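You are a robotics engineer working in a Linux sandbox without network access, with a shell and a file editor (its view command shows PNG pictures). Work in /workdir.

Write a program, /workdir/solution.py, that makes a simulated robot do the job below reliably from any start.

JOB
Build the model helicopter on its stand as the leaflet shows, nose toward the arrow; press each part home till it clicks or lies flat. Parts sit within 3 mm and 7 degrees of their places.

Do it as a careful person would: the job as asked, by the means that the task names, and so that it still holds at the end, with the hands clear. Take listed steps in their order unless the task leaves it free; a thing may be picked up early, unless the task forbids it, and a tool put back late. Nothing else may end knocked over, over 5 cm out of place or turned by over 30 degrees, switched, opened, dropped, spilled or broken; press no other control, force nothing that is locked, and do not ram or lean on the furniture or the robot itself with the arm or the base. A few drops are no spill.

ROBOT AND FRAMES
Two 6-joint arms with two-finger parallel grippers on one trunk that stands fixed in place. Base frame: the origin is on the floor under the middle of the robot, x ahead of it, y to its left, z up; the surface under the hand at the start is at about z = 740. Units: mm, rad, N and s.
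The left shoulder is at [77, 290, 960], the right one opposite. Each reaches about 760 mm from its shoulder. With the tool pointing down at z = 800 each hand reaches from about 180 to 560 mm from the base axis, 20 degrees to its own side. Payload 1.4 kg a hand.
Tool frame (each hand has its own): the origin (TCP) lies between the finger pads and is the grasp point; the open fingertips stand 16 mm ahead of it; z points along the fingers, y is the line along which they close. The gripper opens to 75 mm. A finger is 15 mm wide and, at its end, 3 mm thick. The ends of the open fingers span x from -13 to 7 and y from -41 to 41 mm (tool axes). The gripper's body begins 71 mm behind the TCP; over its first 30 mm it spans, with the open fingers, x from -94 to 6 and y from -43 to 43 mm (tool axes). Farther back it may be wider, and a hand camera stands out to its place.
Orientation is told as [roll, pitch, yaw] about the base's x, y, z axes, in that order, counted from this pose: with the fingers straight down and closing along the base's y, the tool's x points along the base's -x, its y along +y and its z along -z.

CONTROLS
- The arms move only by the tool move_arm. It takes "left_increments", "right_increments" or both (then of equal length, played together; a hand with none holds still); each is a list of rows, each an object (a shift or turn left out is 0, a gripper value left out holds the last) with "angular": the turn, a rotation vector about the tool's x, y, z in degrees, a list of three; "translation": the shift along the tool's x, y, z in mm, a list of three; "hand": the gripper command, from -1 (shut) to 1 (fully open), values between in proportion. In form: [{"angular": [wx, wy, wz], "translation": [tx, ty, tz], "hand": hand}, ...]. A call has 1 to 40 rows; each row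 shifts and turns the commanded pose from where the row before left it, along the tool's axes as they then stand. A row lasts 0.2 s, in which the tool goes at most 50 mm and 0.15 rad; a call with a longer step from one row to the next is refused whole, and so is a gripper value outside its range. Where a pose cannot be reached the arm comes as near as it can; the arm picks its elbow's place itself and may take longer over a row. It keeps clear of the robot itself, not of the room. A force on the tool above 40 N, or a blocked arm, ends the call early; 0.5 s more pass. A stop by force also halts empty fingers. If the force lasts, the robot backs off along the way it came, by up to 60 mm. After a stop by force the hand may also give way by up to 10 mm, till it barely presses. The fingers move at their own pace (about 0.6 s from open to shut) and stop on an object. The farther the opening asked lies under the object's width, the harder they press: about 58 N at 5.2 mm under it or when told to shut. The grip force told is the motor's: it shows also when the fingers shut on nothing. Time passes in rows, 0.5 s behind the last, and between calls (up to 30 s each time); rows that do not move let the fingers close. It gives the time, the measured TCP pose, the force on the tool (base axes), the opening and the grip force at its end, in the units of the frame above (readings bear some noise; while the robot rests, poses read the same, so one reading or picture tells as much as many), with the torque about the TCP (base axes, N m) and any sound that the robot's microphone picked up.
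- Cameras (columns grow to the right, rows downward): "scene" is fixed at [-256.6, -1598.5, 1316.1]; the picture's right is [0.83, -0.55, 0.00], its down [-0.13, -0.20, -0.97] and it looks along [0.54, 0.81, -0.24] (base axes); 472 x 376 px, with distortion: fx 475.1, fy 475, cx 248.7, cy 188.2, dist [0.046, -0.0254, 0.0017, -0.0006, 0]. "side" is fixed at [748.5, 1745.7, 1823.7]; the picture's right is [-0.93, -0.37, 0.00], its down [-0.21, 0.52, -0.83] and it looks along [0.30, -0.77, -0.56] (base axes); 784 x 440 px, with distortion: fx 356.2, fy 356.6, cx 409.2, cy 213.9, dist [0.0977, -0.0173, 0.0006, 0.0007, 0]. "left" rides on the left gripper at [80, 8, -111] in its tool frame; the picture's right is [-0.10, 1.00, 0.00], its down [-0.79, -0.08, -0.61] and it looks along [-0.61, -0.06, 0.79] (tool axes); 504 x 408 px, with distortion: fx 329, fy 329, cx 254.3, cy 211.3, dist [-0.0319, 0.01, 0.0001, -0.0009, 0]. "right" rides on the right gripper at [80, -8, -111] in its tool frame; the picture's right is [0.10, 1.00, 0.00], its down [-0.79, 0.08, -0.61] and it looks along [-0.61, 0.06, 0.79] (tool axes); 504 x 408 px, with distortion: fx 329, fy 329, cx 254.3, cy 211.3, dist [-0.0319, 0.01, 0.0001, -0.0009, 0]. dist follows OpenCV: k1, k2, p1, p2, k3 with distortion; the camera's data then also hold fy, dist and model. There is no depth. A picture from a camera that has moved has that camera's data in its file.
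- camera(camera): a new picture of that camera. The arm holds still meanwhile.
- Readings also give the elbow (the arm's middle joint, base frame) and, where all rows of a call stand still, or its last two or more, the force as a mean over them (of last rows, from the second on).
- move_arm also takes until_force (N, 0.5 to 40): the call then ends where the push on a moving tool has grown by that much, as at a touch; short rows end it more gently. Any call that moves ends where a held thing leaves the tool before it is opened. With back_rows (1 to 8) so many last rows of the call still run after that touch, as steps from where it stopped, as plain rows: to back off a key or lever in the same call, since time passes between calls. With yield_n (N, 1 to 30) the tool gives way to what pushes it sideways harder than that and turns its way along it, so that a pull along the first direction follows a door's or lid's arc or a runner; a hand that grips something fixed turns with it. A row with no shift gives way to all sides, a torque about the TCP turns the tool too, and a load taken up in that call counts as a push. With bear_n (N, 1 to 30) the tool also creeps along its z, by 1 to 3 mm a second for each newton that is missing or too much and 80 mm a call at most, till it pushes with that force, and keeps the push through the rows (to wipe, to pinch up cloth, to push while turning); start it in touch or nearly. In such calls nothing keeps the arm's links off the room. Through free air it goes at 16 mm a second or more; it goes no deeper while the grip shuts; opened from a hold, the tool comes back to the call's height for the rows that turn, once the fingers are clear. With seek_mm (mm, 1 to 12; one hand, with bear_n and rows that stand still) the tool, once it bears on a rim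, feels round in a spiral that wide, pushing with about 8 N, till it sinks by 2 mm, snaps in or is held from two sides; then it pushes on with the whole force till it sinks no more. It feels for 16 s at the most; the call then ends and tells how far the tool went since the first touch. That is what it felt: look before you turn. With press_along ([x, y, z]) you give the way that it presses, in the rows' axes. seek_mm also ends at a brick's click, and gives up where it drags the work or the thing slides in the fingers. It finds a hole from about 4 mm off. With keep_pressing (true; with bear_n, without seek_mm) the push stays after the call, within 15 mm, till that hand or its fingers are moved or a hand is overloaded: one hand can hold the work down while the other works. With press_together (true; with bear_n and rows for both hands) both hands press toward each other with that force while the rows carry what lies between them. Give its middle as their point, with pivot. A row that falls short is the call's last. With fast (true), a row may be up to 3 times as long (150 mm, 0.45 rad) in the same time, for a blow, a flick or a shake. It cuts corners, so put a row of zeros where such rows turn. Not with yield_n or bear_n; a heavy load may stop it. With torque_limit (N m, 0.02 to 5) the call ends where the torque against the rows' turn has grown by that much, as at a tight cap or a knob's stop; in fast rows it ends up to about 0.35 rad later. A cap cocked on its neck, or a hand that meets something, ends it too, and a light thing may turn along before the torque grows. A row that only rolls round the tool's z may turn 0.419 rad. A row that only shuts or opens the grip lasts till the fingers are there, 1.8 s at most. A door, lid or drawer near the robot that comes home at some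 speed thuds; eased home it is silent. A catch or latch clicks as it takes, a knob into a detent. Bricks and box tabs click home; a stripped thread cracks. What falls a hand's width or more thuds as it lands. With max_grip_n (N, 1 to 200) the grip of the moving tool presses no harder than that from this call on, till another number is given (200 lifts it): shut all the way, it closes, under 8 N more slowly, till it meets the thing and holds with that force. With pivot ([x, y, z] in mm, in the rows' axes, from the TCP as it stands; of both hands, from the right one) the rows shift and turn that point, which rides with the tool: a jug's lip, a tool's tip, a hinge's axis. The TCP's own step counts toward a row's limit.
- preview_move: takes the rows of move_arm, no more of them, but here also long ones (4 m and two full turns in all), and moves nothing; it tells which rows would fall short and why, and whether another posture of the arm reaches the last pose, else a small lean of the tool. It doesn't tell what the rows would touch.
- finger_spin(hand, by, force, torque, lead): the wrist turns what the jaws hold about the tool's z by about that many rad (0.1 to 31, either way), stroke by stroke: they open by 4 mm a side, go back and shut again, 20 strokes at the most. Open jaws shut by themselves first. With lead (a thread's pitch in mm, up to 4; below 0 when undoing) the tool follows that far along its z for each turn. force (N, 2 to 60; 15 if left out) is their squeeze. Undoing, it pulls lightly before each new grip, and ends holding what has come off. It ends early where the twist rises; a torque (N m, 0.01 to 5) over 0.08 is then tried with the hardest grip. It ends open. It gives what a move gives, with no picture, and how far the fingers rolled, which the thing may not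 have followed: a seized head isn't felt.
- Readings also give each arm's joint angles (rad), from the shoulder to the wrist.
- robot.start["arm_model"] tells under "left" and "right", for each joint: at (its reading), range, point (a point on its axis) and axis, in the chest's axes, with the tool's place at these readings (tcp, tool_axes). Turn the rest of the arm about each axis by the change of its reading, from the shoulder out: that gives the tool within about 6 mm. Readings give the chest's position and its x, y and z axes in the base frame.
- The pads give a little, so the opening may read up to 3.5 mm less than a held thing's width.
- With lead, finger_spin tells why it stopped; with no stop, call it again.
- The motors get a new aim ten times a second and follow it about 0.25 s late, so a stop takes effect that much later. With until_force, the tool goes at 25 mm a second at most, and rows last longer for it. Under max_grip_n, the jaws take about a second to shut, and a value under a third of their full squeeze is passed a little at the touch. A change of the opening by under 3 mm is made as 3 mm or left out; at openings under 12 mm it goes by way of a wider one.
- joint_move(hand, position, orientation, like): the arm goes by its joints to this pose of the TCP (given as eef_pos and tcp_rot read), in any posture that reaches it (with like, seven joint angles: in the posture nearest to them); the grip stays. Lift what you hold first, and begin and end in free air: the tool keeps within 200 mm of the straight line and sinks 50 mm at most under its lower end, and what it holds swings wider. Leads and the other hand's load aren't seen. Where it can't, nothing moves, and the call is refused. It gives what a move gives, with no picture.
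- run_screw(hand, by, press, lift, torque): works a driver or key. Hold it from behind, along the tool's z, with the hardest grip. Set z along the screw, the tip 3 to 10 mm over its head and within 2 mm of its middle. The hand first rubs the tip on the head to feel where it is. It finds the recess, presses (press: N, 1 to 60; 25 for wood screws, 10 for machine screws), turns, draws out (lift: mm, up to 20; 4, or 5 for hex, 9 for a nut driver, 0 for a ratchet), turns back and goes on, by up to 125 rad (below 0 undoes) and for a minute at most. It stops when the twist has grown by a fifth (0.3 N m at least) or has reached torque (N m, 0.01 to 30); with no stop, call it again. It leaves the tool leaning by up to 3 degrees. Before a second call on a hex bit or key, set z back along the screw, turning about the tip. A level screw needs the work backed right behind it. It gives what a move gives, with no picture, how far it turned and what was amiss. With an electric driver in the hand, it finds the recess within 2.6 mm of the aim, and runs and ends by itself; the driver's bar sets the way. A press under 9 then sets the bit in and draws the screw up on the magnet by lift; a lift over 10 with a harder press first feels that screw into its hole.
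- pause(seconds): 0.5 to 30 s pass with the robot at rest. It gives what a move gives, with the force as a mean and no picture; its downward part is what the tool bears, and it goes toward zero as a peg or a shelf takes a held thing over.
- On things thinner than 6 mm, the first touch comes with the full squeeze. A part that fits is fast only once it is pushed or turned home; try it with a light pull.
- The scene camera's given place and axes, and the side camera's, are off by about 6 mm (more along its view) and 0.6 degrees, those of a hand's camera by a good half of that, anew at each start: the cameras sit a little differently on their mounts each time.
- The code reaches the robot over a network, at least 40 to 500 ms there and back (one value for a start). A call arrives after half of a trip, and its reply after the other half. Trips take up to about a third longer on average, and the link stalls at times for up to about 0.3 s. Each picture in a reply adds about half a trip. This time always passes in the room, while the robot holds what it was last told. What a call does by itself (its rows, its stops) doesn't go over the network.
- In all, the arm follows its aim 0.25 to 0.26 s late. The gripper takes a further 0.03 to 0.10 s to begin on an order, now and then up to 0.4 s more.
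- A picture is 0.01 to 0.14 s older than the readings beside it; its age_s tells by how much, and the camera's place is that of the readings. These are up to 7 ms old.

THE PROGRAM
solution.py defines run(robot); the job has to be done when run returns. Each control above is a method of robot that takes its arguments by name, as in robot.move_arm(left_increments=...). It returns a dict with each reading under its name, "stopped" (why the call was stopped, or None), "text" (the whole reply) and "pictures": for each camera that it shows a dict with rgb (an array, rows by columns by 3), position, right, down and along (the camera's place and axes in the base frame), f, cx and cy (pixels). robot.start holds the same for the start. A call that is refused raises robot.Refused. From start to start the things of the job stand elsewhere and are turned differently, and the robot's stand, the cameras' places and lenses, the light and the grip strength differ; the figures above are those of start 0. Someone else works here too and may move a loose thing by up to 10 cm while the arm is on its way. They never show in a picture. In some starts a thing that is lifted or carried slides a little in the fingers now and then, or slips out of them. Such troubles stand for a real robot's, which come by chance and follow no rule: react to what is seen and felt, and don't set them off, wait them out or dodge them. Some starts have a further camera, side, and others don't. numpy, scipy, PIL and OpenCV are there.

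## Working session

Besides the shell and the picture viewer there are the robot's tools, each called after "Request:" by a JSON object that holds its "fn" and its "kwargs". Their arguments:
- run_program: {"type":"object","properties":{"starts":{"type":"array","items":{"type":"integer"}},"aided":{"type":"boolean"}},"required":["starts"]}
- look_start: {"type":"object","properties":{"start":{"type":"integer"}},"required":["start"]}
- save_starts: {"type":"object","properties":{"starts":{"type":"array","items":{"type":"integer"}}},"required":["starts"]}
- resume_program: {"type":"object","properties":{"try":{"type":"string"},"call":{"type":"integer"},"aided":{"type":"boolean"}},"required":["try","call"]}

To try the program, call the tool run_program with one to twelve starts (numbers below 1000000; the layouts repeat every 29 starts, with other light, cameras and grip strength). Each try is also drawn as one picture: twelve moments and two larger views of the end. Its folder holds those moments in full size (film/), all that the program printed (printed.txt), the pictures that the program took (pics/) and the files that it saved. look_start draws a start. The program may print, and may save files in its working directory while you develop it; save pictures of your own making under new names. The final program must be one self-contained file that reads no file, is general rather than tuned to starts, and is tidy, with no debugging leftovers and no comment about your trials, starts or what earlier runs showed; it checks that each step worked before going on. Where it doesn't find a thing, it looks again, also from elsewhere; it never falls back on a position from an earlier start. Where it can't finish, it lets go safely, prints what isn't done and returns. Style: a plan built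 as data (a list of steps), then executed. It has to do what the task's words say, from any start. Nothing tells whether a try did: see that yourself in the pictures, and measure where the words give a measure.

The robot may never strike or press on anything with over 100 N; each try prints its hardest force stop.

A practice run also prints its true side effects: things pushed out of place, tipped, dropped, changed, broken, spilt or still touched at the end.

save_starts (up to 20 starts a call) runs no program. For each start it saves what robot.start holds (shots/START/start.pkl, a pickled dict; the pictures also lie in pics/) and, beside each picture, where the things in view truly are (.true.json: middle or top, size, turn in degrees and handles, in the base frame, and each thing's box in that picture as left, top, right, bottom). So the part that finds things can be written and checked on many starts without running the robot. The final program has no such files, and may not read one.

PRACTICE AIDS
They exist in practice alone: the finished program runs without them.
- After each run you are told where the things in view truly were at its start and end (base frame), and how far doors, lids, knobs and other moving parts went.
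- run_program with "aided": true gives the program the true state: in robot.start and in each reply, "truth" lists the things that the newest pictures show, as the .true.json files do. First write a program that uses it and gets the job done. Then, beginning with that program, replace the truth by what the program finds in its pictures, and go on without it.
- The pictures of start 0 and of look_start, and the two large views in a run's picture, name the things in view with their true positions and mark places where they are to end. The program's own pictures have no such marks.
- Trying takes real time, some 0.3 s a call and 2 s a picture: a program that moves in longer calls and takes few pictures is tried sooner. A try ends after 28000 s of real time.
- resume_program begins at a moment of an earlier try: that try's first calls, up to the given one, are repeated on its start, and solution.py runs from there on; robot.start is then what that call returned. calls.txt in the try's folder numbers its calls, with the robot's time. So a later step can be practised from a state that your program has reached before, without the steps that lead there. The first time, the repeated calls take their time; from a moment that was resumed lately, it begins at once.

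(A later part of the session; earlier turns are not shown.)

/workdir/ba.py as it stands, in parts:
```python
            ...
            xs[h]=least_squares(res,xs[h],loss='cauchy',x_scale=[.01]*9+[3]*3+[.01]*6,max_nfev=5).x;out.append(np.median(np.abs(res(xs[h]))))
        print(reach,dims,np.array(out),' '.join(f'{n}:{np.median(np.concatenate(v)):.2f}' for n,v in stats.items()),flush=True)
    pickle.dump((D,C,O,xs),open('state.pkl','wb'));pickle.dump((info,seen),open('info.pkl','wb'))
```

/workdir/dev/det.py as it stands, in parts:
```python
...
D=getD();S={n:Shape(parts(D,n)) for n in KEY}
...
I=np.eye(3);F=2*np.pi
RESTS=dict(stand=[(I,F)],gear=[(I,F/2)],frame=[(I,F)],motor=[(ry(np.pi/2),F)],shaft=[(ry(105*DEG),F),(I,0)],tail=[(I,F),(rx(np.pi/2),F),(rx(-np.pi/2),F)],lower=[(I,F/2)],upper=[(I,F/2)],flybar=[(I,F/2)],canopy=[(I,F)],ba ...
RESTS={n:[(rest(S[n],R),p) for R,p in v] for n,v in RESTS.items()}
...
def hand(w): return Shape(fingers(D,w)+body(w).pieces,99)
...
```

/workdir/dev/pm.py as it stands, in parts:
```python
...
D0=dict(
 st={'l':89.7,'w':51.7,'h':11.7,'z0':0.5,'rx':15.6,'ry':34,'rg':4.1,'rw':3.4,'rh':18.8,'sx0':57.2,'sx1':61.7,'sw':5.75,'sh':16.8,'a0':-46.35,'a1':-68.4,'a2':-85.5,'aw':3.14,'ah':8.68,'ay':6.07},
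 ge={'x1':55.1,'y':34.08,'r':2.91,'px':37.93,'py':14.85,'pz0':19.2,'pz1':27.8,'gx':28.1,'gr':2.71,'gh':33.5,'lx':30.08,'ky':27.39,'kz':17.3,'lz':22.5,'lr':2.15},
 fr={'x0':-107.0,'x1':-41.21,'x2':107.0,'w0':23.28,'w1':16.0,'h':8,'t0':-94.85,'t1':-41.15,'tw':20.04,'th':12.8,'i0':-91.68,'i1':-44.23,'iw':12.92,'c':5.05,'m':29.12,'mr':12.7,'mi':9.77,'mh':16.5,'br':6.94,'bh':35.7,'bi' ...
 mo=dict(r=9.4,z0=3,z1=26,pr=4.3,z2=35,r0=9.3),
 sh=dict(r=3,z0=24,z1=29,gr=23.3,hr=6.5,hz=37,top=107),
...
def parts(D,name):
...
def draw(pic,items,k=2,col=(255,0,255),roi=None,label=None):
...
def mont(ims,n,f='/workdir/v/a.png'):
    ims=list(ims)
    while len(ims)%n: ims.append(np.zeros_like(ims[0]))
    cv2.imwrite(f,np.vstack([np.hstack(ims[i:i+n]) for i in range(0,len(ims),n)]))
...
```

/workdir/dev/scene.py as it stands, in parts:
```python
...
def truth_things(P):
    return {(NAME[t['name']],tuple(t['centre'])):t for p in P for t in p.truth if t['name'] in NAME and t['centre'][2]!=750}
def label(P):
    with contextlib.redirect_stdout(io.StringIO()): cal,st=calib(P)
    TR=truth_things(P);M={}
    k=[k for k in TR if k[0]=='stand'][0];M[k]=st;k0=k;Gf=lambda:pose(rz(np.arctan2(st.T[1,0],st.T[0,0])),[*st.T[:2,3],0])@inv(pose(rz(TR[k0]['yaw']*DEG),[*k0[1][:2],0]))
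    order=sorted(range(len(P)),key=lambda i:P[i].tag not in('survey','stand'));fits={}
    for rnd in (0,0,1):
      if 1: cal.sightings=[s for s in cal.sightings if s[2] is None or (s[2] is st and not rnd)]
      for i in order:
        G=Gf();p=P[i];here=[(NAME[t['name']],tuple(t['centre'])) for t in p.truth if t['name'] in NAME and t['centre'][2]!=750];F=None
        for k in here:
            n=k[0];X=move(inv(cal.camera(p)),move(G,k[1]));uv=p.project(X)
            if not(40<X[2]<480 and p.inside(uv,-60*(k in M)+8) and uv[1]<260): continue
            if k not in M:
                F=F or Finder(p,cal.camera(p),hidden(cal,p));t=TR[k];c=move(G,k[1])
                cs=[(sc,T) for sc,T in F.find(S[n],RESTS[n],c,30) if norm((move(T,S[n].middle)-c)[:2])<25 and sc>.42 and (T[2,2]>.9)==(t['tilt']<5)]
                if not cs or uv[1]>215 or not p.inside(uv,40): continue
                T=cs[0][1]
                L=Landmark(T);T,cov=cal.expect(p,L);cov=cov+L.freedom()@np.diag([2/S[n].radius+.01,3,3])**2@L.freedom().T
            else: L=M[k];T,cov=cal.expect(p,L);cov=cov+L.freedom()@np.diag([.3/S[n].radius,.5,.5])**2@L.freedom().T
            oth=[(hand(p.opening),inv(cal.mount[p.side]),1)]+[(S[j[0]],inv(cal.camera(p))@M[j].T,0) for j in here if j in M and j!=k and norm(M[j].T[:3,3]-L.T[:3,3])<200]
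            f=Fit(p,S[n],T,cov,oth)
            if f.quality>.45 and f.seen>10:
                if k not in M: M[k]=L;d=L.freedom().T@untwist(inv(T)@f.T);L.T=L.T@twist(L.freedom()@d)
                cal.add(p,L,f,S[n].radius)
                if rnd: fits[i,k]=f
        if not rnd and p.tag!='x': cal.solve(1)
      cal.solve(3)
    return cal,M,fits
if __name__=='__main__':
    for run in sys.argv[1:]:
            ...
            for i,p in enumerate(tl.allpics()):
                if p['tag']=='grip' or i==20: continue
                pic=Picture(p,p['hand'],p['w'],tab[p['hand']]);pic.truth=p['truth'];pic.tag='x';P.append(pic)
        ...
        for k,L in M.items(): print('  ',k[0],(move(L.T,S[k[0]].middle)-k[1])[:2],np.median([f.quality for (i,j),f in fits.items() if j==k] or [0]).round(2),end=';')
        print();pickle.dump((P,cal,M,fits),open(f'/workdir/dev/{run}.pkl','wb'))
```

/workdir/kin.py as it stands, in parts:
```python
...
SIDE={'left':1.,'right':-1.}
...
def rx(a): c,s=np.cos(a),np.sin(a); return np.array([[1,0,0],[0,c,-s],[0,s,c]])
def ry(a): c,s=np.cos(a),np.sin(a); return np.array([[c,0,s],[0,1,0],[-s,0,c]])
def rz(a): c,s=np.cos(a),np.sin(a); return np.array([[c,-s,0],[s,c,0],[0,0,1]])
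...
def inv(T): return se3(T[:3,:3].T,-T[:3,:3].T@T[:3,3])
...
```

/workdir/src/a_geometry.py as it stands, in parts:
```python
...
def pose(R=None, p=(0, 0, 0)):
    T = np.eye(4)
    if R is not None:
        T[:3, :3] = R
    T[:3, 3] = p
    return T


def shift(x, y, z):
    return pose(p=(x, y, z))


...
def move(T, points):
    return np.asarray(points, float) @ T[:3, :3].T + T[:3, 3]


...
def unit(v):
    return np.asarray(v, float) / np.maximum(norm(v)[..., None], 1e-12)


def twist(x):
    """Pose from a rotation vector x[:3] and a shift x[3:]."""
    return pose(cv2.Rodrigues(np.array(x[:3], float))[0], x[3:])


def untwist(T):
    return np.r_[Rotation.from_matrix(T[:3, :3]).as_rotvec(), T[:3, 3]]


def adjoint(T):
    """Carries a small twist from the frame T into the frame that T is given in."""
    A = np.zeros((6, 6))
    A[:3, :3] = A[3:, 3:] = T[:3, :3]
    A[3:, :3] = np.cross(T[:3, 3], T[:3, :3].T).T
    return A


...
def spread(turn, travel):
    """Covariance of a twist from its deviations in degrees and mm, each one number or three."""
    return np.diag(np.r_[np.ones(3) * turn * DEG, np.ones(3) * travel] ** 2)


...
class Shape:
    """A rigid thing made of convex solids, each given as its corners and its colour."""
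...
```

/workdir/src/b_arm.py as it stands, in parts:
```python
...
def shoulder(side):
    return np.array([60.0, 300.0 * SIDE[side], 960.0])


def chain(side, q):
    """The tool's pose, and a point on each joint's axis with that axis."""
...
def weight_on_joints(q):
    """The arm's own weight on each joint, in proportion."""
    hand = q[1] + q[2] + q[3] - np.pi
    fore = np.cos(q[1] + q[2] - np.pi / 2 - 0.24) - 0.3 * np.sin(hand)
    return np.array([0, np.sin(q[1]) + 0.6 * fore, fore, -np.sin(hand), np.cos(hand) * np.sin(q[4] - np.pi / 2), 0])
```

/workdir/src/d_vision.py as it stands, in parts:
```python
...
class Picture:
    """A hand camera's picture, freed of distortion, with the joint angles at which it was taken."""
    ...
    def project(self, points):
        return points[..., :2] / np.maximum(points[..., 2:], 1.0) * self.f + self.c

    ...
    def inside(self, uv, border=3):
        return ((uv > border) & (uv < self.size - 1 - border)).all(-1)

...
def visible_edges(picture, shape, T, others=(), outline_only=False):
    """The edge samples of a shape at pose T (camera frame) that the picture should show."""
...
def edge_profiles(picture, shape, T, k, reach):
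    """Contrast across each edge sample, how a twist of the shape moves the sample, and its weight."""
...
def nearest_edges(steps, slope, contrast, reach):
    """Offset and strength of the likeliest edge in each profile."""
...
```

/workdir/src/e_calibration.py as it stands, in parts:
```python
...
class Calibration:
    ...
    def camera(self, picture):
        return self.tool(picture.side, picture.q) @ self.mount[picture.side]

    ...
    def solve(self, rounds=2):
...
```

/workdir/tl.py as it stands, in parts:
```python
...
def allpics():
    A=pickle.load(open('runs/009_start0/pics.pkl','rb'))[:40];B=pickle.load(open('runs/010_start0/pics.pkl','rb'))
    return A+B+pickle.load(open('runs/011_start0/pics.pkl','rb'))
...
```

```bash
cd /workdir/dev; cat > dimfit.py <<'E'
"""joint fit of dimensions, per-picture camera poses and object poses; state in *.dim.pkl"""
from scene import *
import copy
FIX={'st':['l','w'],'fr':['x0','x2'],'ro':['l'],'ru':['l'],'ca':['x'],'sh':['top'],'mo':['z2'],'ta':['bl','fd']}
def load(run):
    if os.path.exists(f'{run}.dim.pkl'): return pickle.load(open(f'{run}.dim.pkl','rb'))
    P,cal,M,fits=pickle.load(open(f'{run}.pkl','rb'))
    for p in P: p.maps=None
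    return dict(P=P,cal=cal,O={k:L.T for k,L in M.items()},C={i:cal.camera(p) for i,p in enumerate(P)})
def visible(R,i):
    p=R['P'][i];Ci=inv(R['C'][i]);out=[]
    for t in p.truth:
        k=(NAME.get(t['name']),tuple(t['centre']))
        if k in R['O']:
            X=move(Ci@R['O'][k],S[k[0]].middle)
            if 40<X[2]<400 and p.inside(p.project(X),-100): out.append(k)
    return out
if __name__=='__main__':
  runs=sys.argv[1].split(',');RS=[load(r) for r in runs];exec(os.environ.get('SET',''))
  free=[(k,a) for k in D for a in D[k] if a not in FIX.get(k,[]) and k!='fi'];nf=len(free)
  for reach,dims in eval(sys.argv[2]):
    for n in KEY: S[n]=Shape(parts(D,n),2)
    dV={n:[] for n in KEY}
    for n in KEY:
        for j,(k,a) in enumerate(free):
            if k==KEY[n] and dims:
                E=copy.deepcopy(D);E[k][a]+=0.01;dV[n].append((j,(np.vstack([v for v,_ in parts(E,n)])-S[n].vertices)/0.01))
    AA=np.eye(nf)*3.;bb=np.zeros(nf);rec=[];stats={}
    for R in RS:
        P,cal,O,C=R['P'],R['cal'],R['O'],R['C'];keys=list(O);nc,no=6*len(P),6*len(keys);N=nc+no+nf;A=np.zeros((N,N));b=np.zeros(N);R['info']={}
        for i,p in enumerate(P):
            Ci=inv(C[i]);vis=visible(R,i);H=(hand(p.opening),inv(cal.mount[p.side]),1)
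            for key in vis:
                n=key[0];T=Ci@O[key];k=visible_edges(p,S[n],T,[H]+[(S[j[0]],Ci@O[j],0) for j in vis if j!=key])
                if len(k)<4: continue
                steps,slope,con,J,w=edge_profiles(p,S[n],T,k,reach);off,st=nearest_edges(steps,slope,con,reach);w=w*st/(1+(off/(.35*reach))**2)
                a0,a1=S[n].ends;sh=S[n].share[k]
                J=np.c_[-J@adjoint(inv(T)),J,np.array([(J[:,3:]*(d[a0[k]]*(1-sh)+d[a1[k]]*sh)).sum(1) for j,d in dV[n]]).reshape(-1,len(k)).T]
                idx=np.r_[i*6+np.arange(6),nc+keys.index(key)*6+np.arange(6),[nc+no+j for j,d in dV[n]]].astype(int)
                A[np.ix_(idx,idx)]+=J.T@(J*w[:,None]);b[idx]+=J.T@(w*off);stats.setdefault(n,[]).append(np.abs(off))
            s=slice(i*6,i*6+6);R['info'][i]=A[s,s].copy();W=np.linalg.inv(spread(.25,.8));A[s,s]+=W;b[s]+=W@untwist(Ci@cal.camera(p))
        for j,key in enumerate(keys):
            s=slice(nc+j*6,nc+j*6+6);n=key[0];T=O[key];tilt=T[2,2]<.9
            Fz=adjoint(pose(T[:3,:3]));W=Fz.T@np.linalg.inv(spread([3,3,5] if tilt and n!='motor' else [.02,.02,5],[5,5,1 if tilt or n=='shaft' else .02]))@Fz
            if n in('shaft','motor'): W[2,2]+=1e6
            A[s,s]+=W
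        m=nc+no;K=np.linalg.solve(A[:m,:m],np.c_[A[:m,m:],b[:m]]);AA+=A[m:,m:]-A[m:,:m]@K[:,:-1];bb+=b[m:]-A[m:,:m]@K[:,-1];rec.append((K,keys,nc))
    x=np.linalg.solve(AA,bb)
    for j,(k,a) in enumerate(free): D[k][a]+=x[j]
    for R,(K,keys,nc) in zip(RS,rec):
        y=K[:,-1]-K[:,:-1]@x
        for i in R['C']: R['C'][i]=R['C'][i]@twist(y[i*6:i*6+6])
        for j,key in enumerate(keys): R['O'][key]=R['O'][key]@twist(y[nc+j*6:nc+j*6+6])
    print(reach,dims,' '.join(f'{n}:{np.median(np.concatenate(v)):.2f}' for n,v in stats.items()),flush=True)
  pickle.dump(D,open('D.pkl','wb'))
  for r,R in zip(runs,RS): pickle.dump(R,open(f'{r}.dim.pkl','wb'))
E
cat > ov.py <<'E'
from dimfit import *
R=load(sys.argv[1]);k,w,h,cols=eval(sys.argv[3]);ims=[]
for n,cnt in eval(sys.argv[2]):
    c=[(move(inv(R['C'][i])@R['O'][key],S[n].middle),i) for i in R['C'] for key in visible(R,i) if key[0]==n]
    c=sorted([(X[2],i,R['P'][i].project(X)) for X,i in c if R['P'][i].inside(R['P'][i].project(X),40) and R['P'][i].project(X)[1]<230],key=lambda t:t[0])[:cnt]
    for d,i,uv in c: ims.append(draw(R['P'][i],[(S[key[0]],inv(R['C'][i])@R['O'][key]) for key in visible(R,i)],k,roi=(uv[0]-w/2,uv[1]-h/2,w,h),label=i))
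mont(ims,cols)
E
time python3 dimfit.py 012_start0 "[(3,0),(2,0),(3,1),(3,1),(2,1),(2,1),(1.5,1),(1.5,1)]"; python3 ov.py 012_start0 "[('shaft',4),('tail',5),('upper',1),('receiver',2)]" "2.4,270,170,3"
```

```text
3 0 gear:0.71 tail:1.12 canopy:0.94 flybar:0.62 stand:0.83 swash:0.67 motor:1.00 frame:0.78 lower:0.57 spacer:0.69 receiver:1.01 battery:0.61 block:0.92 upper:1.08 shaft:0.91
2 0 gear:0.38 tail:0.98 canopy:0.61 flybar:0.48 stand:0.51 swash:0.42 motor:0.73 frame:0.45 lower:0.44 spacer:0.51 receiver:0.74 battery:0.45 block:0.48 upper:0.95 shaft:0.69
3 1 gear:0.32 tail:1.08 canopy:0.49 flybar:0.44 stand:0.45 swash:0.33 motor:0.61 frame:0.35 lower:0.38 spacer:0.46 receiver:0.70 battery:0.42 block:0.38 upper:0.97 shaft:0.70
3 1 gear:0.29 tail:1.07 canopy:0.41 flybar:0.33 stand:0.39 swash:0.27 motor:0.49 frame:0.28 lower:0.32 spacer:0.38 receiver:0.63 battery:0.33 block:0.21 upper:0.64 shaft:0.60
2 1 gear:0.27 tail:0.95 canopy:0.39 flybar:0.32 stand:0.37 swash:0.26 motor:0.46 frame:0.25 lower:0.30 spacer:0.33 receiver:0.56 battery:0.31 block:0.21 upper:0.51 shaft:0.52
2 1 gear:0.26 tail:0.92 canopy:0.37 flybar:0.31 stand:0.36 swash:0.24 motor:0.43 frame:0.24 lower:0.29 spacer:0.31 receiver:0.54 battery:0.29 block:0.21 upper:0.46 shaft:0.50
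1.5 1 gear:0.26 tail:0.88 canopy:0.33 flybar:0.30 stand:0.34 swash:0.24 motor:0.43 frame:0.24 lower:0.27 spacer:0.30 receiver:0.52 battery:0.28 block:0.20 upper:0.41 shaft:0.49
1.5 1 gear:0.25 tail:0.86 canopy:0.29 flybar:0.30 stand:0.32 swash:0.24 motor:0.42 frame:0.23 lower:0.25 spacer:0.30 receiver:0.50 battery:0.26 block:0.18 upper:0.35 shaft:0.49
real	0m10.314s
user	0m15.839s
sys	0m0.435s
```

View /workdir/v/a.png

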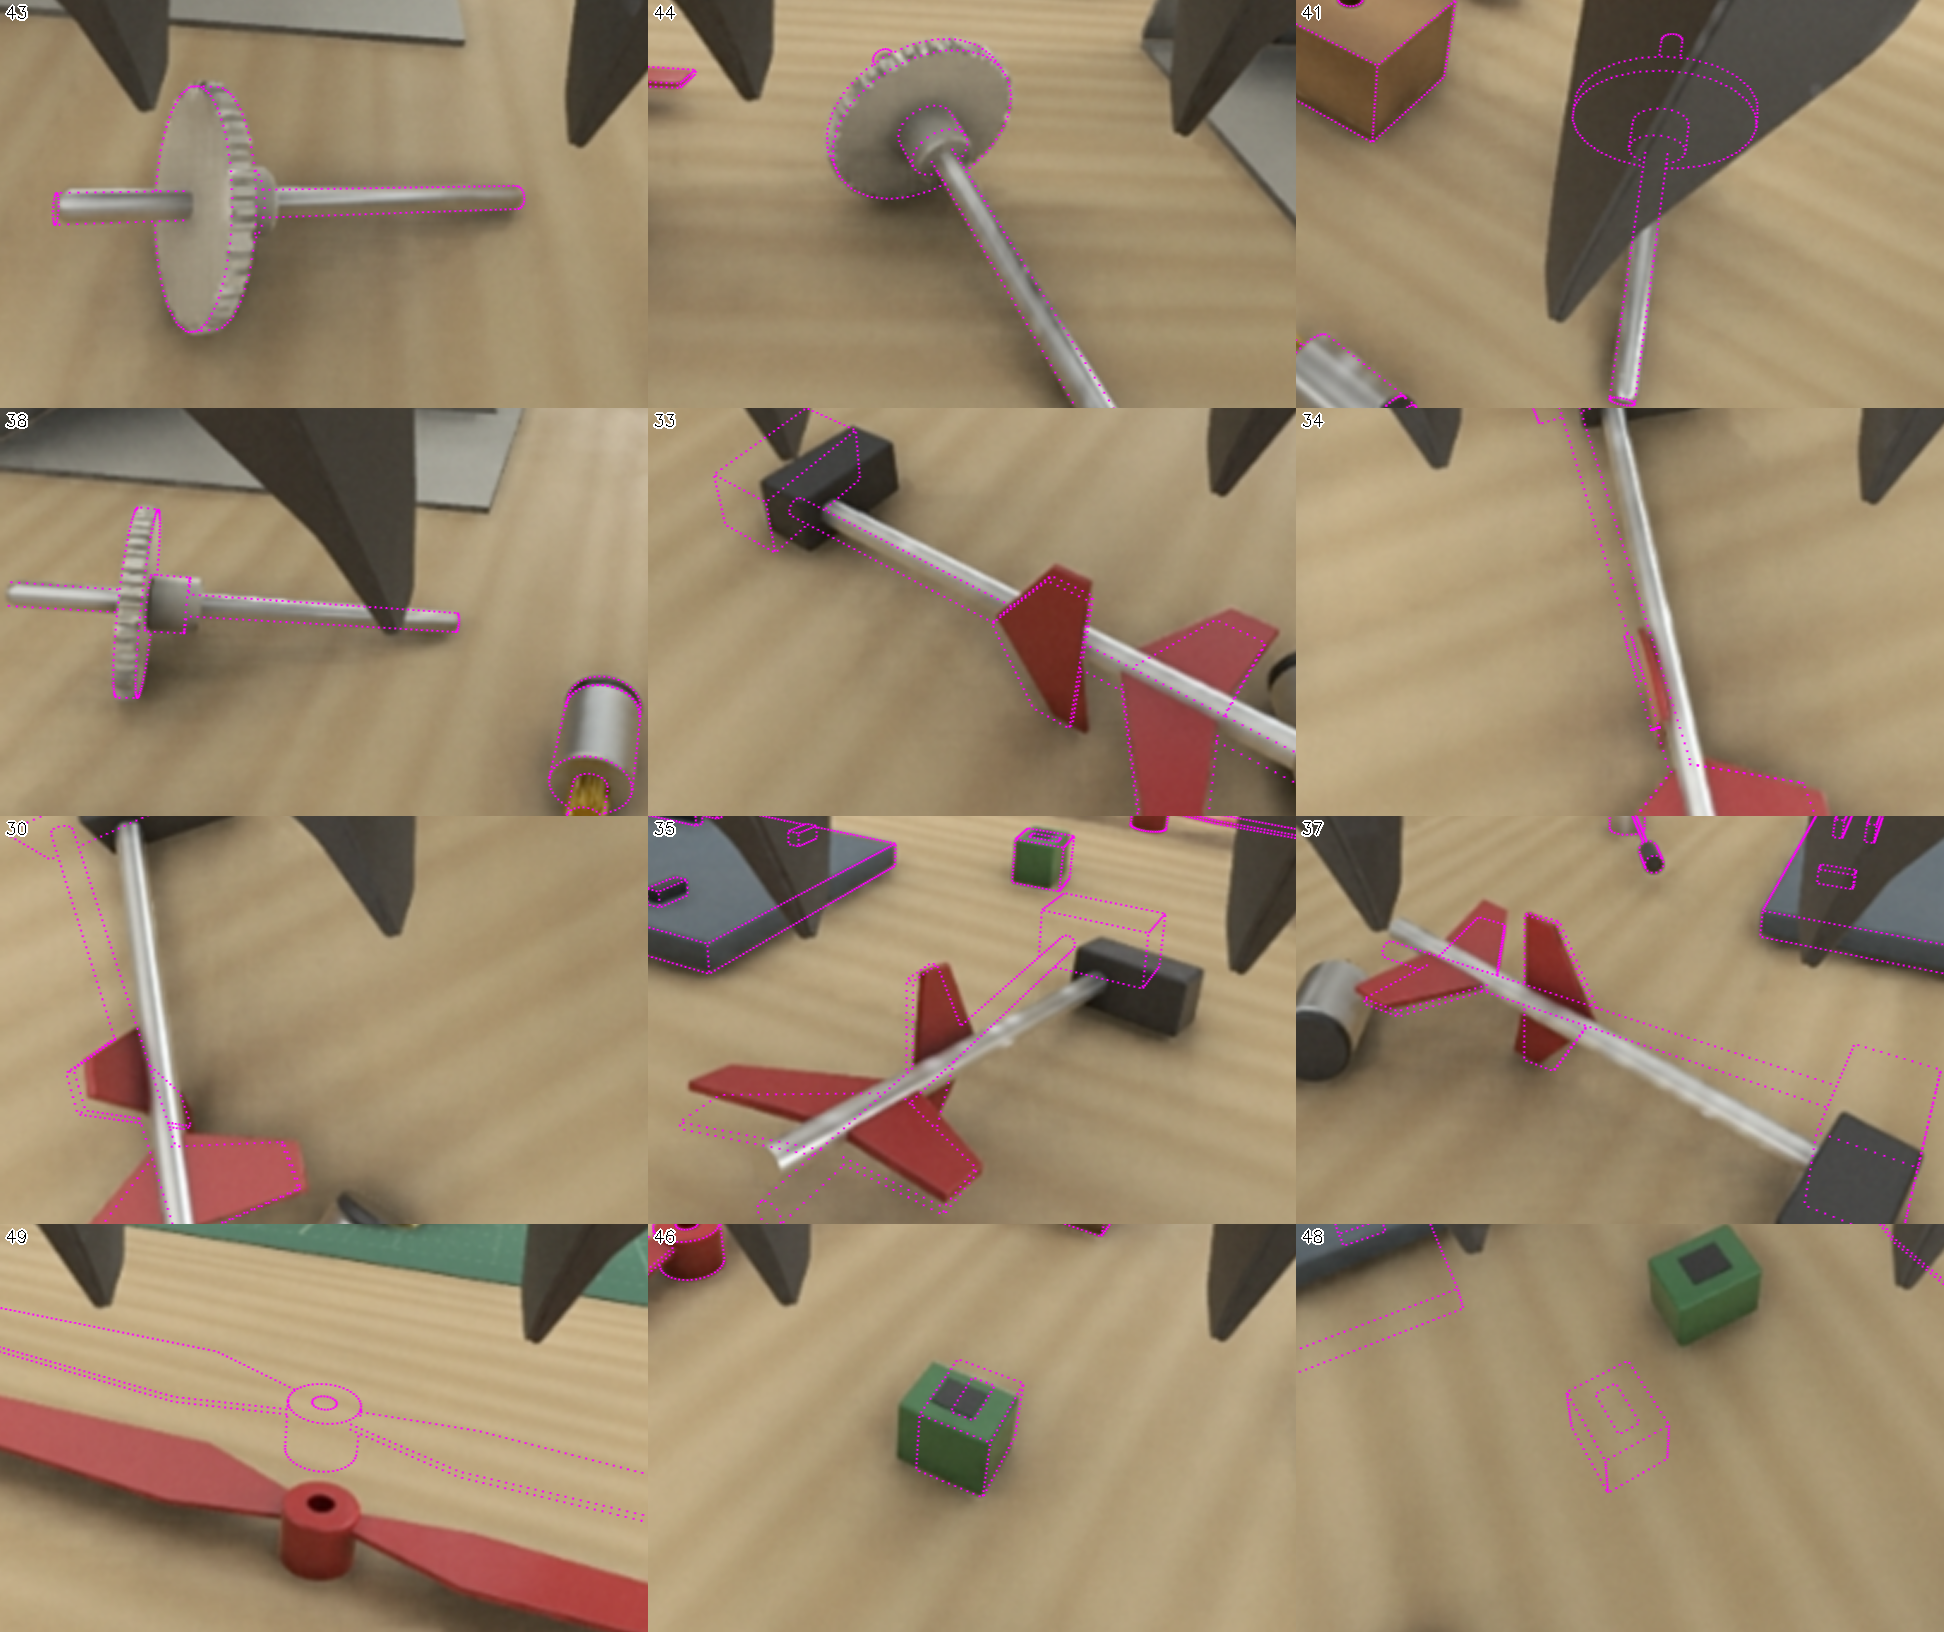

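```bash
cd /workdir; python3 - <<'E'
import sys;sys.path.insert(0,'dev')
from pm import *
import tl
L=tl.allpics()
for i in range(19,27):
    p=L[i];pic=Picture(p,p['hand'],75,None);rep=pose(np.array([p['right'],p['down'],p['along']]).T,p['position'])
    print(i,p['tag'],p['q'].round(3),(pic.q-p['q']).round(3),(p['cmd']-p['T'])[:3,3],p['T'][:3,3],p.get('age_s'))
E
grep -n "" runs/009_start0/calls.txt | sed -n 44,56p | cut -c1-200
```

```text
19 shaft [-0.15  1.21  0.46  1.4   1.51 -0.68] [-0.   -0.01  0.02 -0.01 -0.   -0.  ] [0.5  2.93 0.42] [ 552.5 -394.5  845.5] 0.113
20 shaft [-0.29  1.16  0.6   1.44  1.04 -1.76] [-0.   -0.01  0.01 -0.01 -0.    0.  ] [0. 0. 0.] [ 560.2 -403.7  838.5] 0.086
21 recv [0.33 1.16 0.7  1.3  1.86 1.54] [-0.   -0.01  0.01 -0.01 -0.   -0.  ] [3.86 0.87 1.41] [ 542.7 -138.9  809.8] 0.108
22 recv [0.3  0.58 1.85 0.1  1.57 0.01] [ 0. -0. -0. -0. -0. -0.] [ 0.44 -2.65 -5.87] [ 511.2 -160.2  814.8] 0.108
23 recv [ 0.31  1.3   0.34  1.36  1.5  -0.67] [ 0.   -0.01  0.02 -0.01  0.   -0.  ] [-17.79  -6.06   1.48] [ 563.2 -154.1  828.7] 0.097
24 upper [0.21 0.89 1.28 0.34 1.56 0.01] [-0.    0.    0.01 -0.   -0.   -0.  ] [ -4.92  -4.21 -10.87] [ 613.7 -178.3  817.8] 0.097
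25 spacer [0.59 0.92 1.23 0.38 1.56 0.01] [-0. -0. -0. -0.  0.  0.] [-1.3  -3.05 -5.37] [535.   17.4 814.3] 0.086
26 stand [0.65 1.1  0.79 1.25 1.85 1.54] [-0.   -0.01  0.01 -0.01  0.   -0.  ] [ 1.55 -1.65 -2.39] [465.2   2.6 813.6] 0.086
44:44 106.1 s move_arm
45:45 106.1 s camera
46:46 110.5 s move_arm
47:47 110.6 s camera
48:48 114.8 s move_arm
49:49 114.9 s camera
50:50 118.3 s move_arm
51:51 118.4 s camera
52:52 121.2 s move_arm
53:53 121.3 s camera
54:54 125.7 s move_arm
55:55 125.8 s camera
56:56 130.2 s move_arm
```

```bash
cd /workdir/dev
python3 - <<'E'
import pickle
D=pickle.load(open('D.pkl','rb'))
from pm import D0
for k in('ta','re'): D[k]=dict(D0[k])
D['sh']['hz']+=2
pickle.dump(D,open('D.pkl','wb'))
s=open('det.py').read()
s=s.replace("(rx(np.pi/2),F),(rx(-np.pi/2),F)","(ry(-8.3*DEG)@rx(np.pi/2),F),(ry(-8.3*DEG)@rx(-np.pi/2),F)")
open('det.py','w').write(s)
s=open('scene.py').read()
s=s.replace("or i==20: continue","or i in(20,23,24): continue").replace("                T=cs[0][1]\n","                T=cs[0][1]\n                if n=='receiver': T=pose(rz(t['yaw']*DEG),T[:3,3])\n")
open('scene.py','w').write(s)
E
rm 012_start0.dim.pkl; python3 scene.py 012_start0 | tail -1;  python3 dimfit.py 012_start0 "[(4,0),(3,0),(2,0),(3,1),(3,1),(2,1),(2,1),(1.5,1),(1.5,1)]" | tail -2; python3 ov.py 012_start0 "[('shaft',1),('tail',5),('motor',2),('receiver',1)]" "2.4,270,170,3"
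```

```text
   stand [-5.56 -7.2 ] 0.81;   gear [-1.47 -3.31] 0.81;   flybar [-6.27 -5.34] 0.83;   spacer [-4.99 -8.5 ] 0.83;   frame [-1.72 -7.37] 0.84;   lower [-4.3  -9.39] 0.86;   upper [ -8.9  -10.48] 0.9;   battery [ 2.21 -7.6 ] 0.84;   receiver [-9.06 -8.99] 0.87;   tail [-9.75 -5.22] 0.69;   swash [-9.64 -3.89] 0.92;   motor [-11.42  -5.22] 0.77;   block [-10.98 -10.31] 0.82;   shaft [-13.36 -10.22] 0.61;   motor [-12.48  -7.88] 0.74;   canopy [ 2.99 -5.61] 0.89;   canopy [ 3.07 -6.73] 0.83;
1.5 1 gear:0.26 tail:0.41 canopy:0.22 flybar:0.29 stand:0.32 swash:0.21 motor:0.39 frame:0.23 lower:0.26 spacer:0.32 receiver:0.26 battery:0.26 block:0.18 upper:0.24 shaft:0.49
1.5 1 gear:0.26 tail:0.39 canopy:0.21 flybar:0.29 stand:0.31 swash:0.21 motor:0.39 frame:0.23 lower:0.25 spacer:0.32 receiver:0.25 battery:0.26 block:0.17 upper:0.23 shaft:0.50
```

View /workdir/v/a.png

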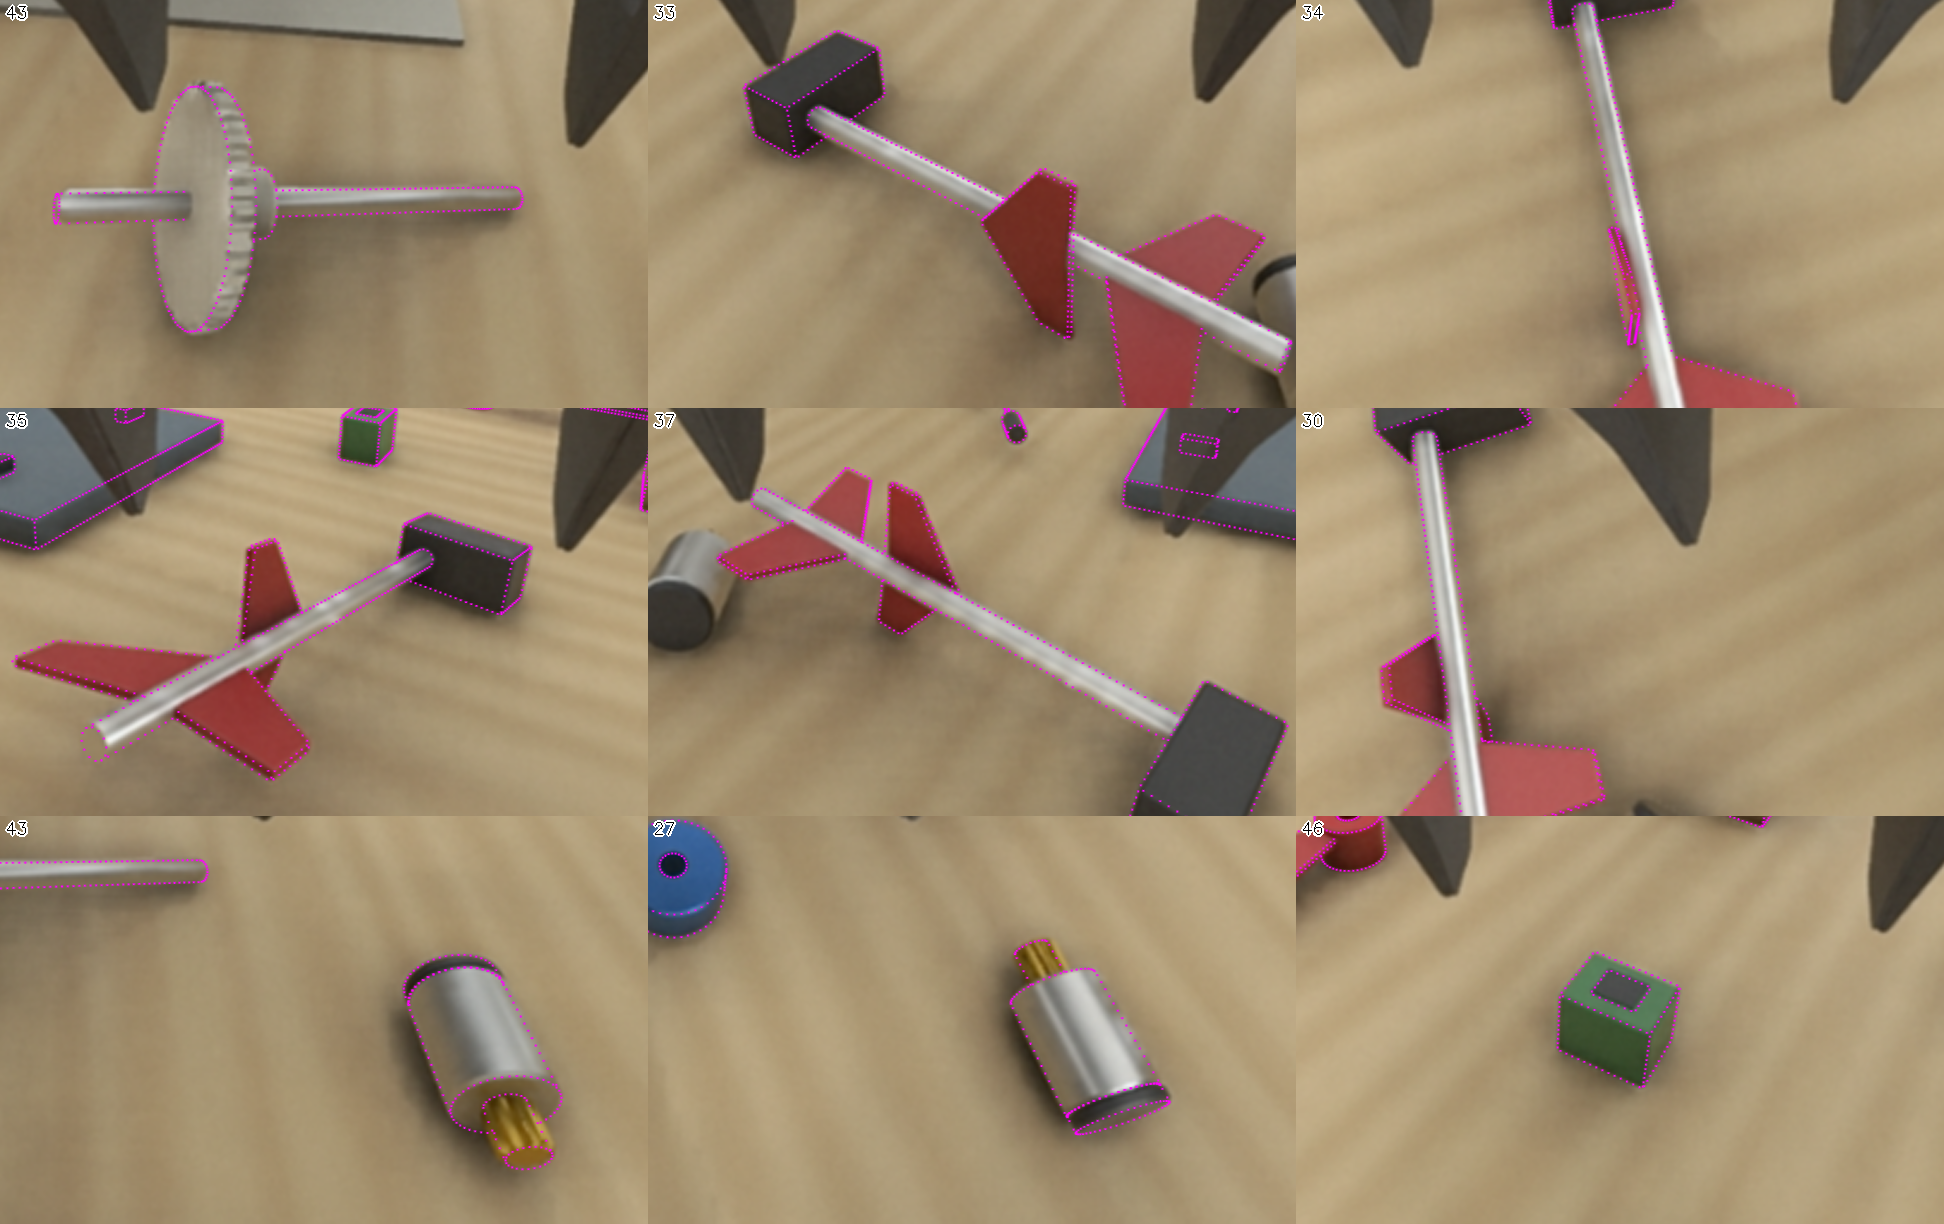

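```bash
cd /workdir/dev; python3 - <<'E'
import pickle
for k,v in pickle.load(open('D.pkl','rb')).items(): print(k,' '.join(f'{a}={b:.1f}' for a,b in v.items()))
E
```

```text
st l=89.7 w=51.7 h=13.0 z0=4.0 rx=15.6 ry=34.1 rg=4.1 rw=3.4 rh=20.2 sx0=57.2 sx1=61.8 sw=5.7 sh=18.1 a0=-46.2 a1=-68.2 a2=-85.8 aw=3.2 ah=8.8 ay=6.4
ge x1=55.1 y=34.1 r=2.9 px=37.9 py=14.8 pz0=18.7 pz1=27.4 gx=28.0 gr=2.8 gh=32.5 lx=30.0 ky=27.5 kz=16.9 lz=22.3 lr=2.1
fr x0=-107.0 x1=-41.2 x2=107.0 w0=23.3 w1=16.0 h=7.7 t0=-94.8 t1=-41.1 tw=20.0 th=12.4 i0=-91.6 i1=-44.2 iw=12.9 c=5.1 m=29.1 mr=12.7 mi=9.7 mh=16.0 br=7.0 bh=35.0 bi=3.2 rc=65.2 rl=11.5 rw=14.4 rh=12.3 rt=3.0 tc=93.8 tl=11.4 tw2=11.4 th2=15.2 tt=3.0
mo r=9.2 z0=3.1 z1=25.8 pr=3.7 z2=35.0 r0=9.1
sh r=2.6 z0=24.2 z1=28.6 gr=23.1 hr=6.9 hz=40.0 top=107.0
ta bl=8.0 bw=7.5 bh=31.3 bz=23.6 r=2.6 end=122.3 f0=88.2 fu0=107.2 fu1=116.2 fu=50.1 fd0=100.3 fd1=110.3 fd=0.0 fb=108.0 h0=62.3 h2=76.3 h3=83.2 hw=20.1 hz=27.5
ro r=8.8 h=13.3 z=10.4 i=3.1 x1=34.4 w0=3.6 w1=10.8 w2=6.9 l=134.0 p=0.1 s=6.1 z2=10.4 p2=0.1
fl r=7.7 h=17.6 z=13.4 rr=0.7 w0=58.1 w1=72.0 wr=3.3
ca x=46.5 w0=23.5 h0=43.2 w1=23.0 h1=43.8 w2=23.2 h2=40.4 w3=23.7 h3=33.7 w4=18.6 h4=23.8 w5=11.0 h5=13.7 w6=3.2 h6=4.0 e=3.1
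ba l=22.5 w=11.4 h=16.7
re l=7.7 w=10.7 h=17.6 a=4.1 b=5.3
sw r=12.3 h=11.8 i=3.2
sp r=7.4 h=17.1 i=3.2
bl l=24.9 w=19.8 h=29.8 i=3.7
fi z0=16.0 a0=5.3 b0=-5.6 t0=2.8 z1=-11.1 a1=5.4 t1=7.6 z2=-48.0 a2=5.5 t2=22.8 b1=-18.0 z3=2.2 b2=-44.8 z4=-40.0 g=0.0 g2=0.0
ru r=8.8 h=13.1 z=10.7 i=3.0 x1=35.2 w0=3.5 w1=10.7 w2=6.7 l=134.0 p=-0.1 s=6.1 z2=10.6 p2=-0.1
```

```bash
cd /workdir/dev; sed -i "s/FIX={'st':\['l','w'\]/FIX={'st':['l','w','h']/" dimfit.py; SET="D['st'].update({a:D['st'][a]-1.15 for a in('h','z0','rh','sh')})" python3 dimfit.py 012_start0 "[(3,0),(2,1),(2,1),(1.5,1),(1.5,1)]" | tail -1; rm 012_start0.dim.pkl; (python3 scene.py 012_start0 > o0.txt 2>&1 &) ; python3 scene.py 012_start1 012_start2 012_start20 | cut -c1-600; sleep 5; cat o0.txt;  python3 dimfit.py 012_start0,012_start1,012_start2,012_start20 "[(3,0),(2,0),(2,1),(1.5,1),(1.5,1),(1.5,1)]" | tail -1
cat > resid.py <<'E'
from dimfit import *
from scipy.optimize import least_squares
import tl
for run in sys.argv[1:]:
    R=load(run);P,C,cal=R['P'],R['C'],R['cal'];TR=truth_things(P)
    # rigid alignment of the estimated world with the truth
    K=[k for k in R['O'] if k[0] not in('tail','shaft','canopy')];A=np.array([move(R['O'][k],S[k[0]].middle)[:2] for k in K]);B=np.array([k[1][:2] for k in K])
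    g=least_squares(lambda g:(A@rz(g[0])[:2,:2].T+g[1:]-B).ravel(),[0,0,0],loss='cauchy');G=pose(rz(g.x[0]),[*g.x[1:],0]);print(run,'gauge',g.x[0]/DEG,g.x[1:],'res',np.percentile(np.abs(g.fun),[50,90]))
    for h in SIDE:
        I=[i for i in C if P[i].side==h and np.linalg.eigvalsh(R['info'][i][3:,3:]).min()>3]
        W={i:np.linalg.cholesky(np.linalg.inv(np.linalg.inv(R['info'][i]+1e-6*np.eye(6))+spread(.05,.2))).T for i in I}
        for nm,use in (('basic',[]),('base',range(18,24)),('links',range(24,30)),('all',range(18,30))):
            idx=list(range(18))+list(use)
            def cam(i,x):
                q=P[i].q;T,pt,ax=chain(h,q+x[:6]+x[6:12]*weight_on_joints(q));T=T.copy()
                T[:3,3]+=x[24]*unit(pt[2]-pt[1])+x[25]*unit(pt[3]-pt[2])+x[26]*unit(pt[4]-pt[3])+x[27]*ax[1]+x[28]*ax[4]+x[29]*ax[5]
                return shift(*shoulder(h))@twist(x[18:24])@shift(*-shoulder(h))@T@cal.mount[h]@twist(x[12:18])
            def res(y):
                x=np.zeros(30);x[idx]=y
                return np.r_[np.ravel([W[i]@untwist(inv(G@C[i])@cam(i,x)) for i in I]),x[6:12]/.03,x[12:15]/.002,x[15:18]/.3,x[18:21]/.02,x[21:]/8]
            sc=np.array([.01]*15+[1]*3+[.01]*3+[1]*9)[idx];r=least_squares(res,np.zeros(len(idx)),loss='soft_l1',x_scale=sc,max_nfev=12);x=np.zeros(30);x[idx]=r.x
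            print(' ',h,len(I),nm,'%.1f'%(r.cost/len(I)),x[:6]/DEG,x[7:11]/DEG,x[18:21]/DEG if nm in('base','all') else '',x[21:] if nm!='basic' else '')
E
python3 resid.py 012_start0 012_start1
```

```text
1.5 1 gear:0.26 tail:0.35 canopy:0.21 flybar:0.29 stand:0.30 swash:0.21 motor:0.39 frame:0.23 lower:0.26 spacer:0.36 receiver:0.25 battery:0.25 block:0.19 upper:0.23 shaft:0.47
left [ 1.23 -1.11 -0.12 -1.92  0.27 -1.37  0.    0.57  0.69  0.66 -0.49  0.  ] [-0.22  0.13 -0.48  1.03  0.36  5.22]
right [-0.38 -2.06  0.99 -0.32  1.68 -0.52  0.    0.96  0.52  0.71 -0.84  0.  ] [-0.1  -0.59  0.26 -0.7   0.73  4.03]
012_start1 32.65493035316467 141
   stand [ 1.91 -8.62] 0.86;   tail [ 2.66 -5.86] 0.75;   gear [ 5.79 -7.08] 0.68;   motor [-1.6  -8.04] 0.77;   shaft [-3.13 -8.73] 0.6;   lower [20.45 38.74] 0.52;   upper [ -1.94 -11.59] 0.92;   flybar [  1.23 -10.7 ] 0.78;   frame [ 15.65 114.3 ] 0.62;   motor [-4.23 -8.7 ] 0.79;   swash [ -5.5  -10.79] 0.96;   spacer [ -4.86 -10.16] 0.85;   receiver [-4.33 -9.99] 0.9;   block [ -3.13 -10.44] 0.9;   canopy [ 8.56 -3.13] 0.93;
left [ 0.93 -2.58  1.37 -4.64 -0.36  4.52  0.    1.18  0.34  1.24 -0.92  0.  ] [-0.41 -0.04 -0.23 -0.32 -3.85  5.69]
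right [-0.96 -3.37  2.06 -2.9   0.49  0.87  0.    1.35  0.5   0.77 -1.89  0.  ] [-0.28 -0.06 -0.18  3.57 -0.11 -0.59]
012_start2 28.09398126602173 130
   stand [10.52 -8.37] 0.79;   gear [13.83 -7.58] 0.71;   flybar [ 6.96 -8.66] 0.67;   spacer [  9.61 -10.49] 0.8;   frame [  9.23 -11.13] 0.58;   motor [ 7.76 -9.26] 0.67;   lower [ 11.88 -12.84] 0.72;   upper [  7.04 -12.91] 0.84;   motor [  7.45 -11.42] 0.69;   swash [ 5.38 -6.54] 0.91;   receiver [-0.37 -6.69] 0.69;   shaft [  3.62 -11.52] 0.61;   tail [  1.9  -10.29] 0.73;   block [  4.23 -10.96] 0.79;
left [-1.07 -2.66  1.77 -2.98 -1.22  0.9   0.    1.08  0.41  0.83 -0.93  0.  ] [-0.45  0.11 -0.22 -3.76 -1.23  5.32]
right [ 1.25 -2.31  0.75 -3.54  1.49  0.46  0.    1.08  0.29  0.7  -1.75  0.  ] [-0.1  -0.02 -0.07 -1.9   2.39  2.97]
012_start20 21.197593927383423 117
   stand [7.59 2.85] 0.81;   flybar [9.45 2.32] 0.77;   gear [5.34 2.38] 0.76;   motor [96.68 67.77] 0.6;   receiver [10.66  3.29] 0.84;   battery [4.76 4.06] 0.87;   lower [5.13 6.8 ] 0.85;   spacer [7.77 6.12] 0.87;   upper [10.03  6.71] 0.87;   frame [8.58 6.18] 0.85;   swash [11.7   5.99] 0.96;   motor [10.96  2.62] 0.78;   tail [12.18  4.81] 0.79;   shaft [10.69  8.84] 0.77;
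left [ 1.57 -1.17  0.27 -0.62  1.62 -0.04  0.    0.57  0.45  0.78 -0.48  0.  ] [-0.02  0.34 -0.24  0.34 -0.01 -0.06]
right [-0.24  0.04 -0.65  2.37  1.99  0.28  0.    0.19  0.74  0.91 -0.76  0.  ] [ 0.25 -0.1   0.21  1.97 -2.56  5.38]
012_start0 77.32672619819641 454
   stand [-5.6  -7.23] 0.81;   gear [-1.51 -3.36] 0.81;   flybar [-6.29 -5.39] 0.83;   spacer [-5.02 -8.53] 0.84;   frame [-1.79 -7.46] 0.84;   lower [-4.28 -9.45] 0.86;   upper [ -8.88 -10.56] 0.91;   battery [ 2.08 -7.7 ] 0.84;   receiver [-9.06 -9.  ] 0.87;   tail [-9.63 -6.45] 0.8;   swash [-9.63 -3.94] 0.92;   motor [-11.42  -5.19] 0.76;   block [-11.08 -10.29] 0.82;   shaft [-13.48 -10.21] 0.64;   motor [-12.37  -7.87] 0.75;   canopy [ 2.9  -5.78] 0.9;   canopy [ 2.97 -6.77] 0.86;
1.5 1 gear:0.33 tail:0.38 canopy:0.22 flybar:0.35 stand:0.34 swash:0.26 motor:0.44 frame:0.29 lower:0.34 spacer:0.41 receiver:0.29 battery:0.26 block:0.22 upper:0.30 shaft:0.52
012_start0 gauge 1.066750143968912 [ 5.44 -1.76] res [0.37 0.58]
  left 63 basic 7.1 [ 0.64 -0.98  0.17 -0.69  1.6   0.07] [ 0.45  0.53  0.69 -0.36]  
  left 63 base 4.8 [ 0.43 -0.62  0.23 -0.57  1.53 -0.11] [ 0.52  0.33  0.77 -0.5 ] [ 0.05 -0.51  0.  ] [-0.62 -1.83 -0.5   0.    0.    0.    0.    0.    0.  ]
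  left 63 links 6.7 [ 0.43 -0.87  0.19 -0.65  1.64 -0.13] [ 0.4   0.43  0.67 -0.46]  [ 0.    0.    0.   -0.29 -0.38 -0.85 -1.85  0.55 -0.5 ]
  left 63 all 4.8 [ 0.44 -0.59  0.2  -0.52  1.53 -0.11] [ 0.5   0.3   0.76 -0.53] [ 0.05 -0.51  0.  ] [-0.6  -1.92 -1.05  0.1  -0.27 -0.37  0.13  0.17 -0.23]
  right 48 basic 24.2 [ 0.25  2.46 -2.6   2.84  2.12 -0.14] [-0.4  -0.06  0.78  0.31]  
  right 48 base 4.0 [ 0.77 -0.48 -0.24  2.66  1.95  0.27] [ 0.47  0.27  0.96 -0.58] [-0.02 -0.22 -0.  ] [11.59  0.44 -3.48  0.    0.    0.    0.    0.    0.  ]
  right 48 links 20.6 [ 0.44  2.24 -3.68  2.73  2.12 -0.06] [-0.74  2.26  0.51 -0.89]  [ 0.    0.    0.    3.42  1.44 -6.11 -1.11 -2.07  6.12]
  right 48 all 4.0 [ 0.77 -0.42 -0.23  2.67  1.94  0.26] [ 0.45  0.2   0.88 -0.55] [-0.03 -0.2   0.  ] [11.7   0.46 -3.83 -0.2  -0.12 -0.47  0.04  0.1  -0.83]
012_start1 gauge 1.1110740952605724 [-1.11 -1.12] res [ 0.51 12.92]
  left 11 basic 9.3 [ 0.47 -3.06  0.86 -1.98  0.42 -0.91] [ 1.54  0.68  0.67 -0.63]  
  left 11 base 3.1 [-0.09 -0.31 -0.34 -1.71  0.19 -1.42] [ 0.41  0.55  0.61 -0.69] [ 0.09 -0.54  0.  ] [-7.24 -1.32 -0.95  0.    0.    0.    0.    0.    0.  ]
  left 11 links 8.2 [ 0.16 -1.12  0.17 -1.66  0.38 -1.02] [ 0.46  0.29  0.56 -0.41]  [ 0.    0.    0.   -0.6  -1.84  0.2  -1.63 -1.9   0.29]
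  left 11 all 3.0 [-0.13 -0.57  0.19 -1.82  0.21 -1.54] [ 0.53  0.21  0.51 -0.38] [ 0.11 -0.48  0.07] [-7.21 -1.35 -1.55 -0.16  0.71  0.59 -0.89 -0.33  2.03]
  right 9 basic 5.9 [ 0.44  0.26 -1.45 -0.08  1.76 -0.77] [ 0.08  1.29  0.92 -0.46]  
  right 9 base 2.4 [ 0.7  -0.28  1.17 -0.05  1.66 -0.53] [ 0.44 -0.46  1.1  -1.01] [ 0.26 -0.66 -0.02] [ 3.94  0.32 -2.29  0.    0.    0.    0.    0.    0.  ]
  right 9 links 4.7 [ 0.03 -0.14  1.01 -0.66  1.76 -1.18] [ 0.3  -0.24  0.47 -0.21]  [ 0.    0.    0.    0.09  1.72  0.49  3.22  0.95 -4.64]
  right 9 all 1.9 [ 0.43  0.2   0.6  -0.34  1.65 -0.6 ] [ 0.31  0.08  0.57 -0.75] [ 0.23 -0.62  0.16] [ 4.33  0.85 -1.14 -0.58 -0.62  0.95  0.35  1.07 -4.23]
```

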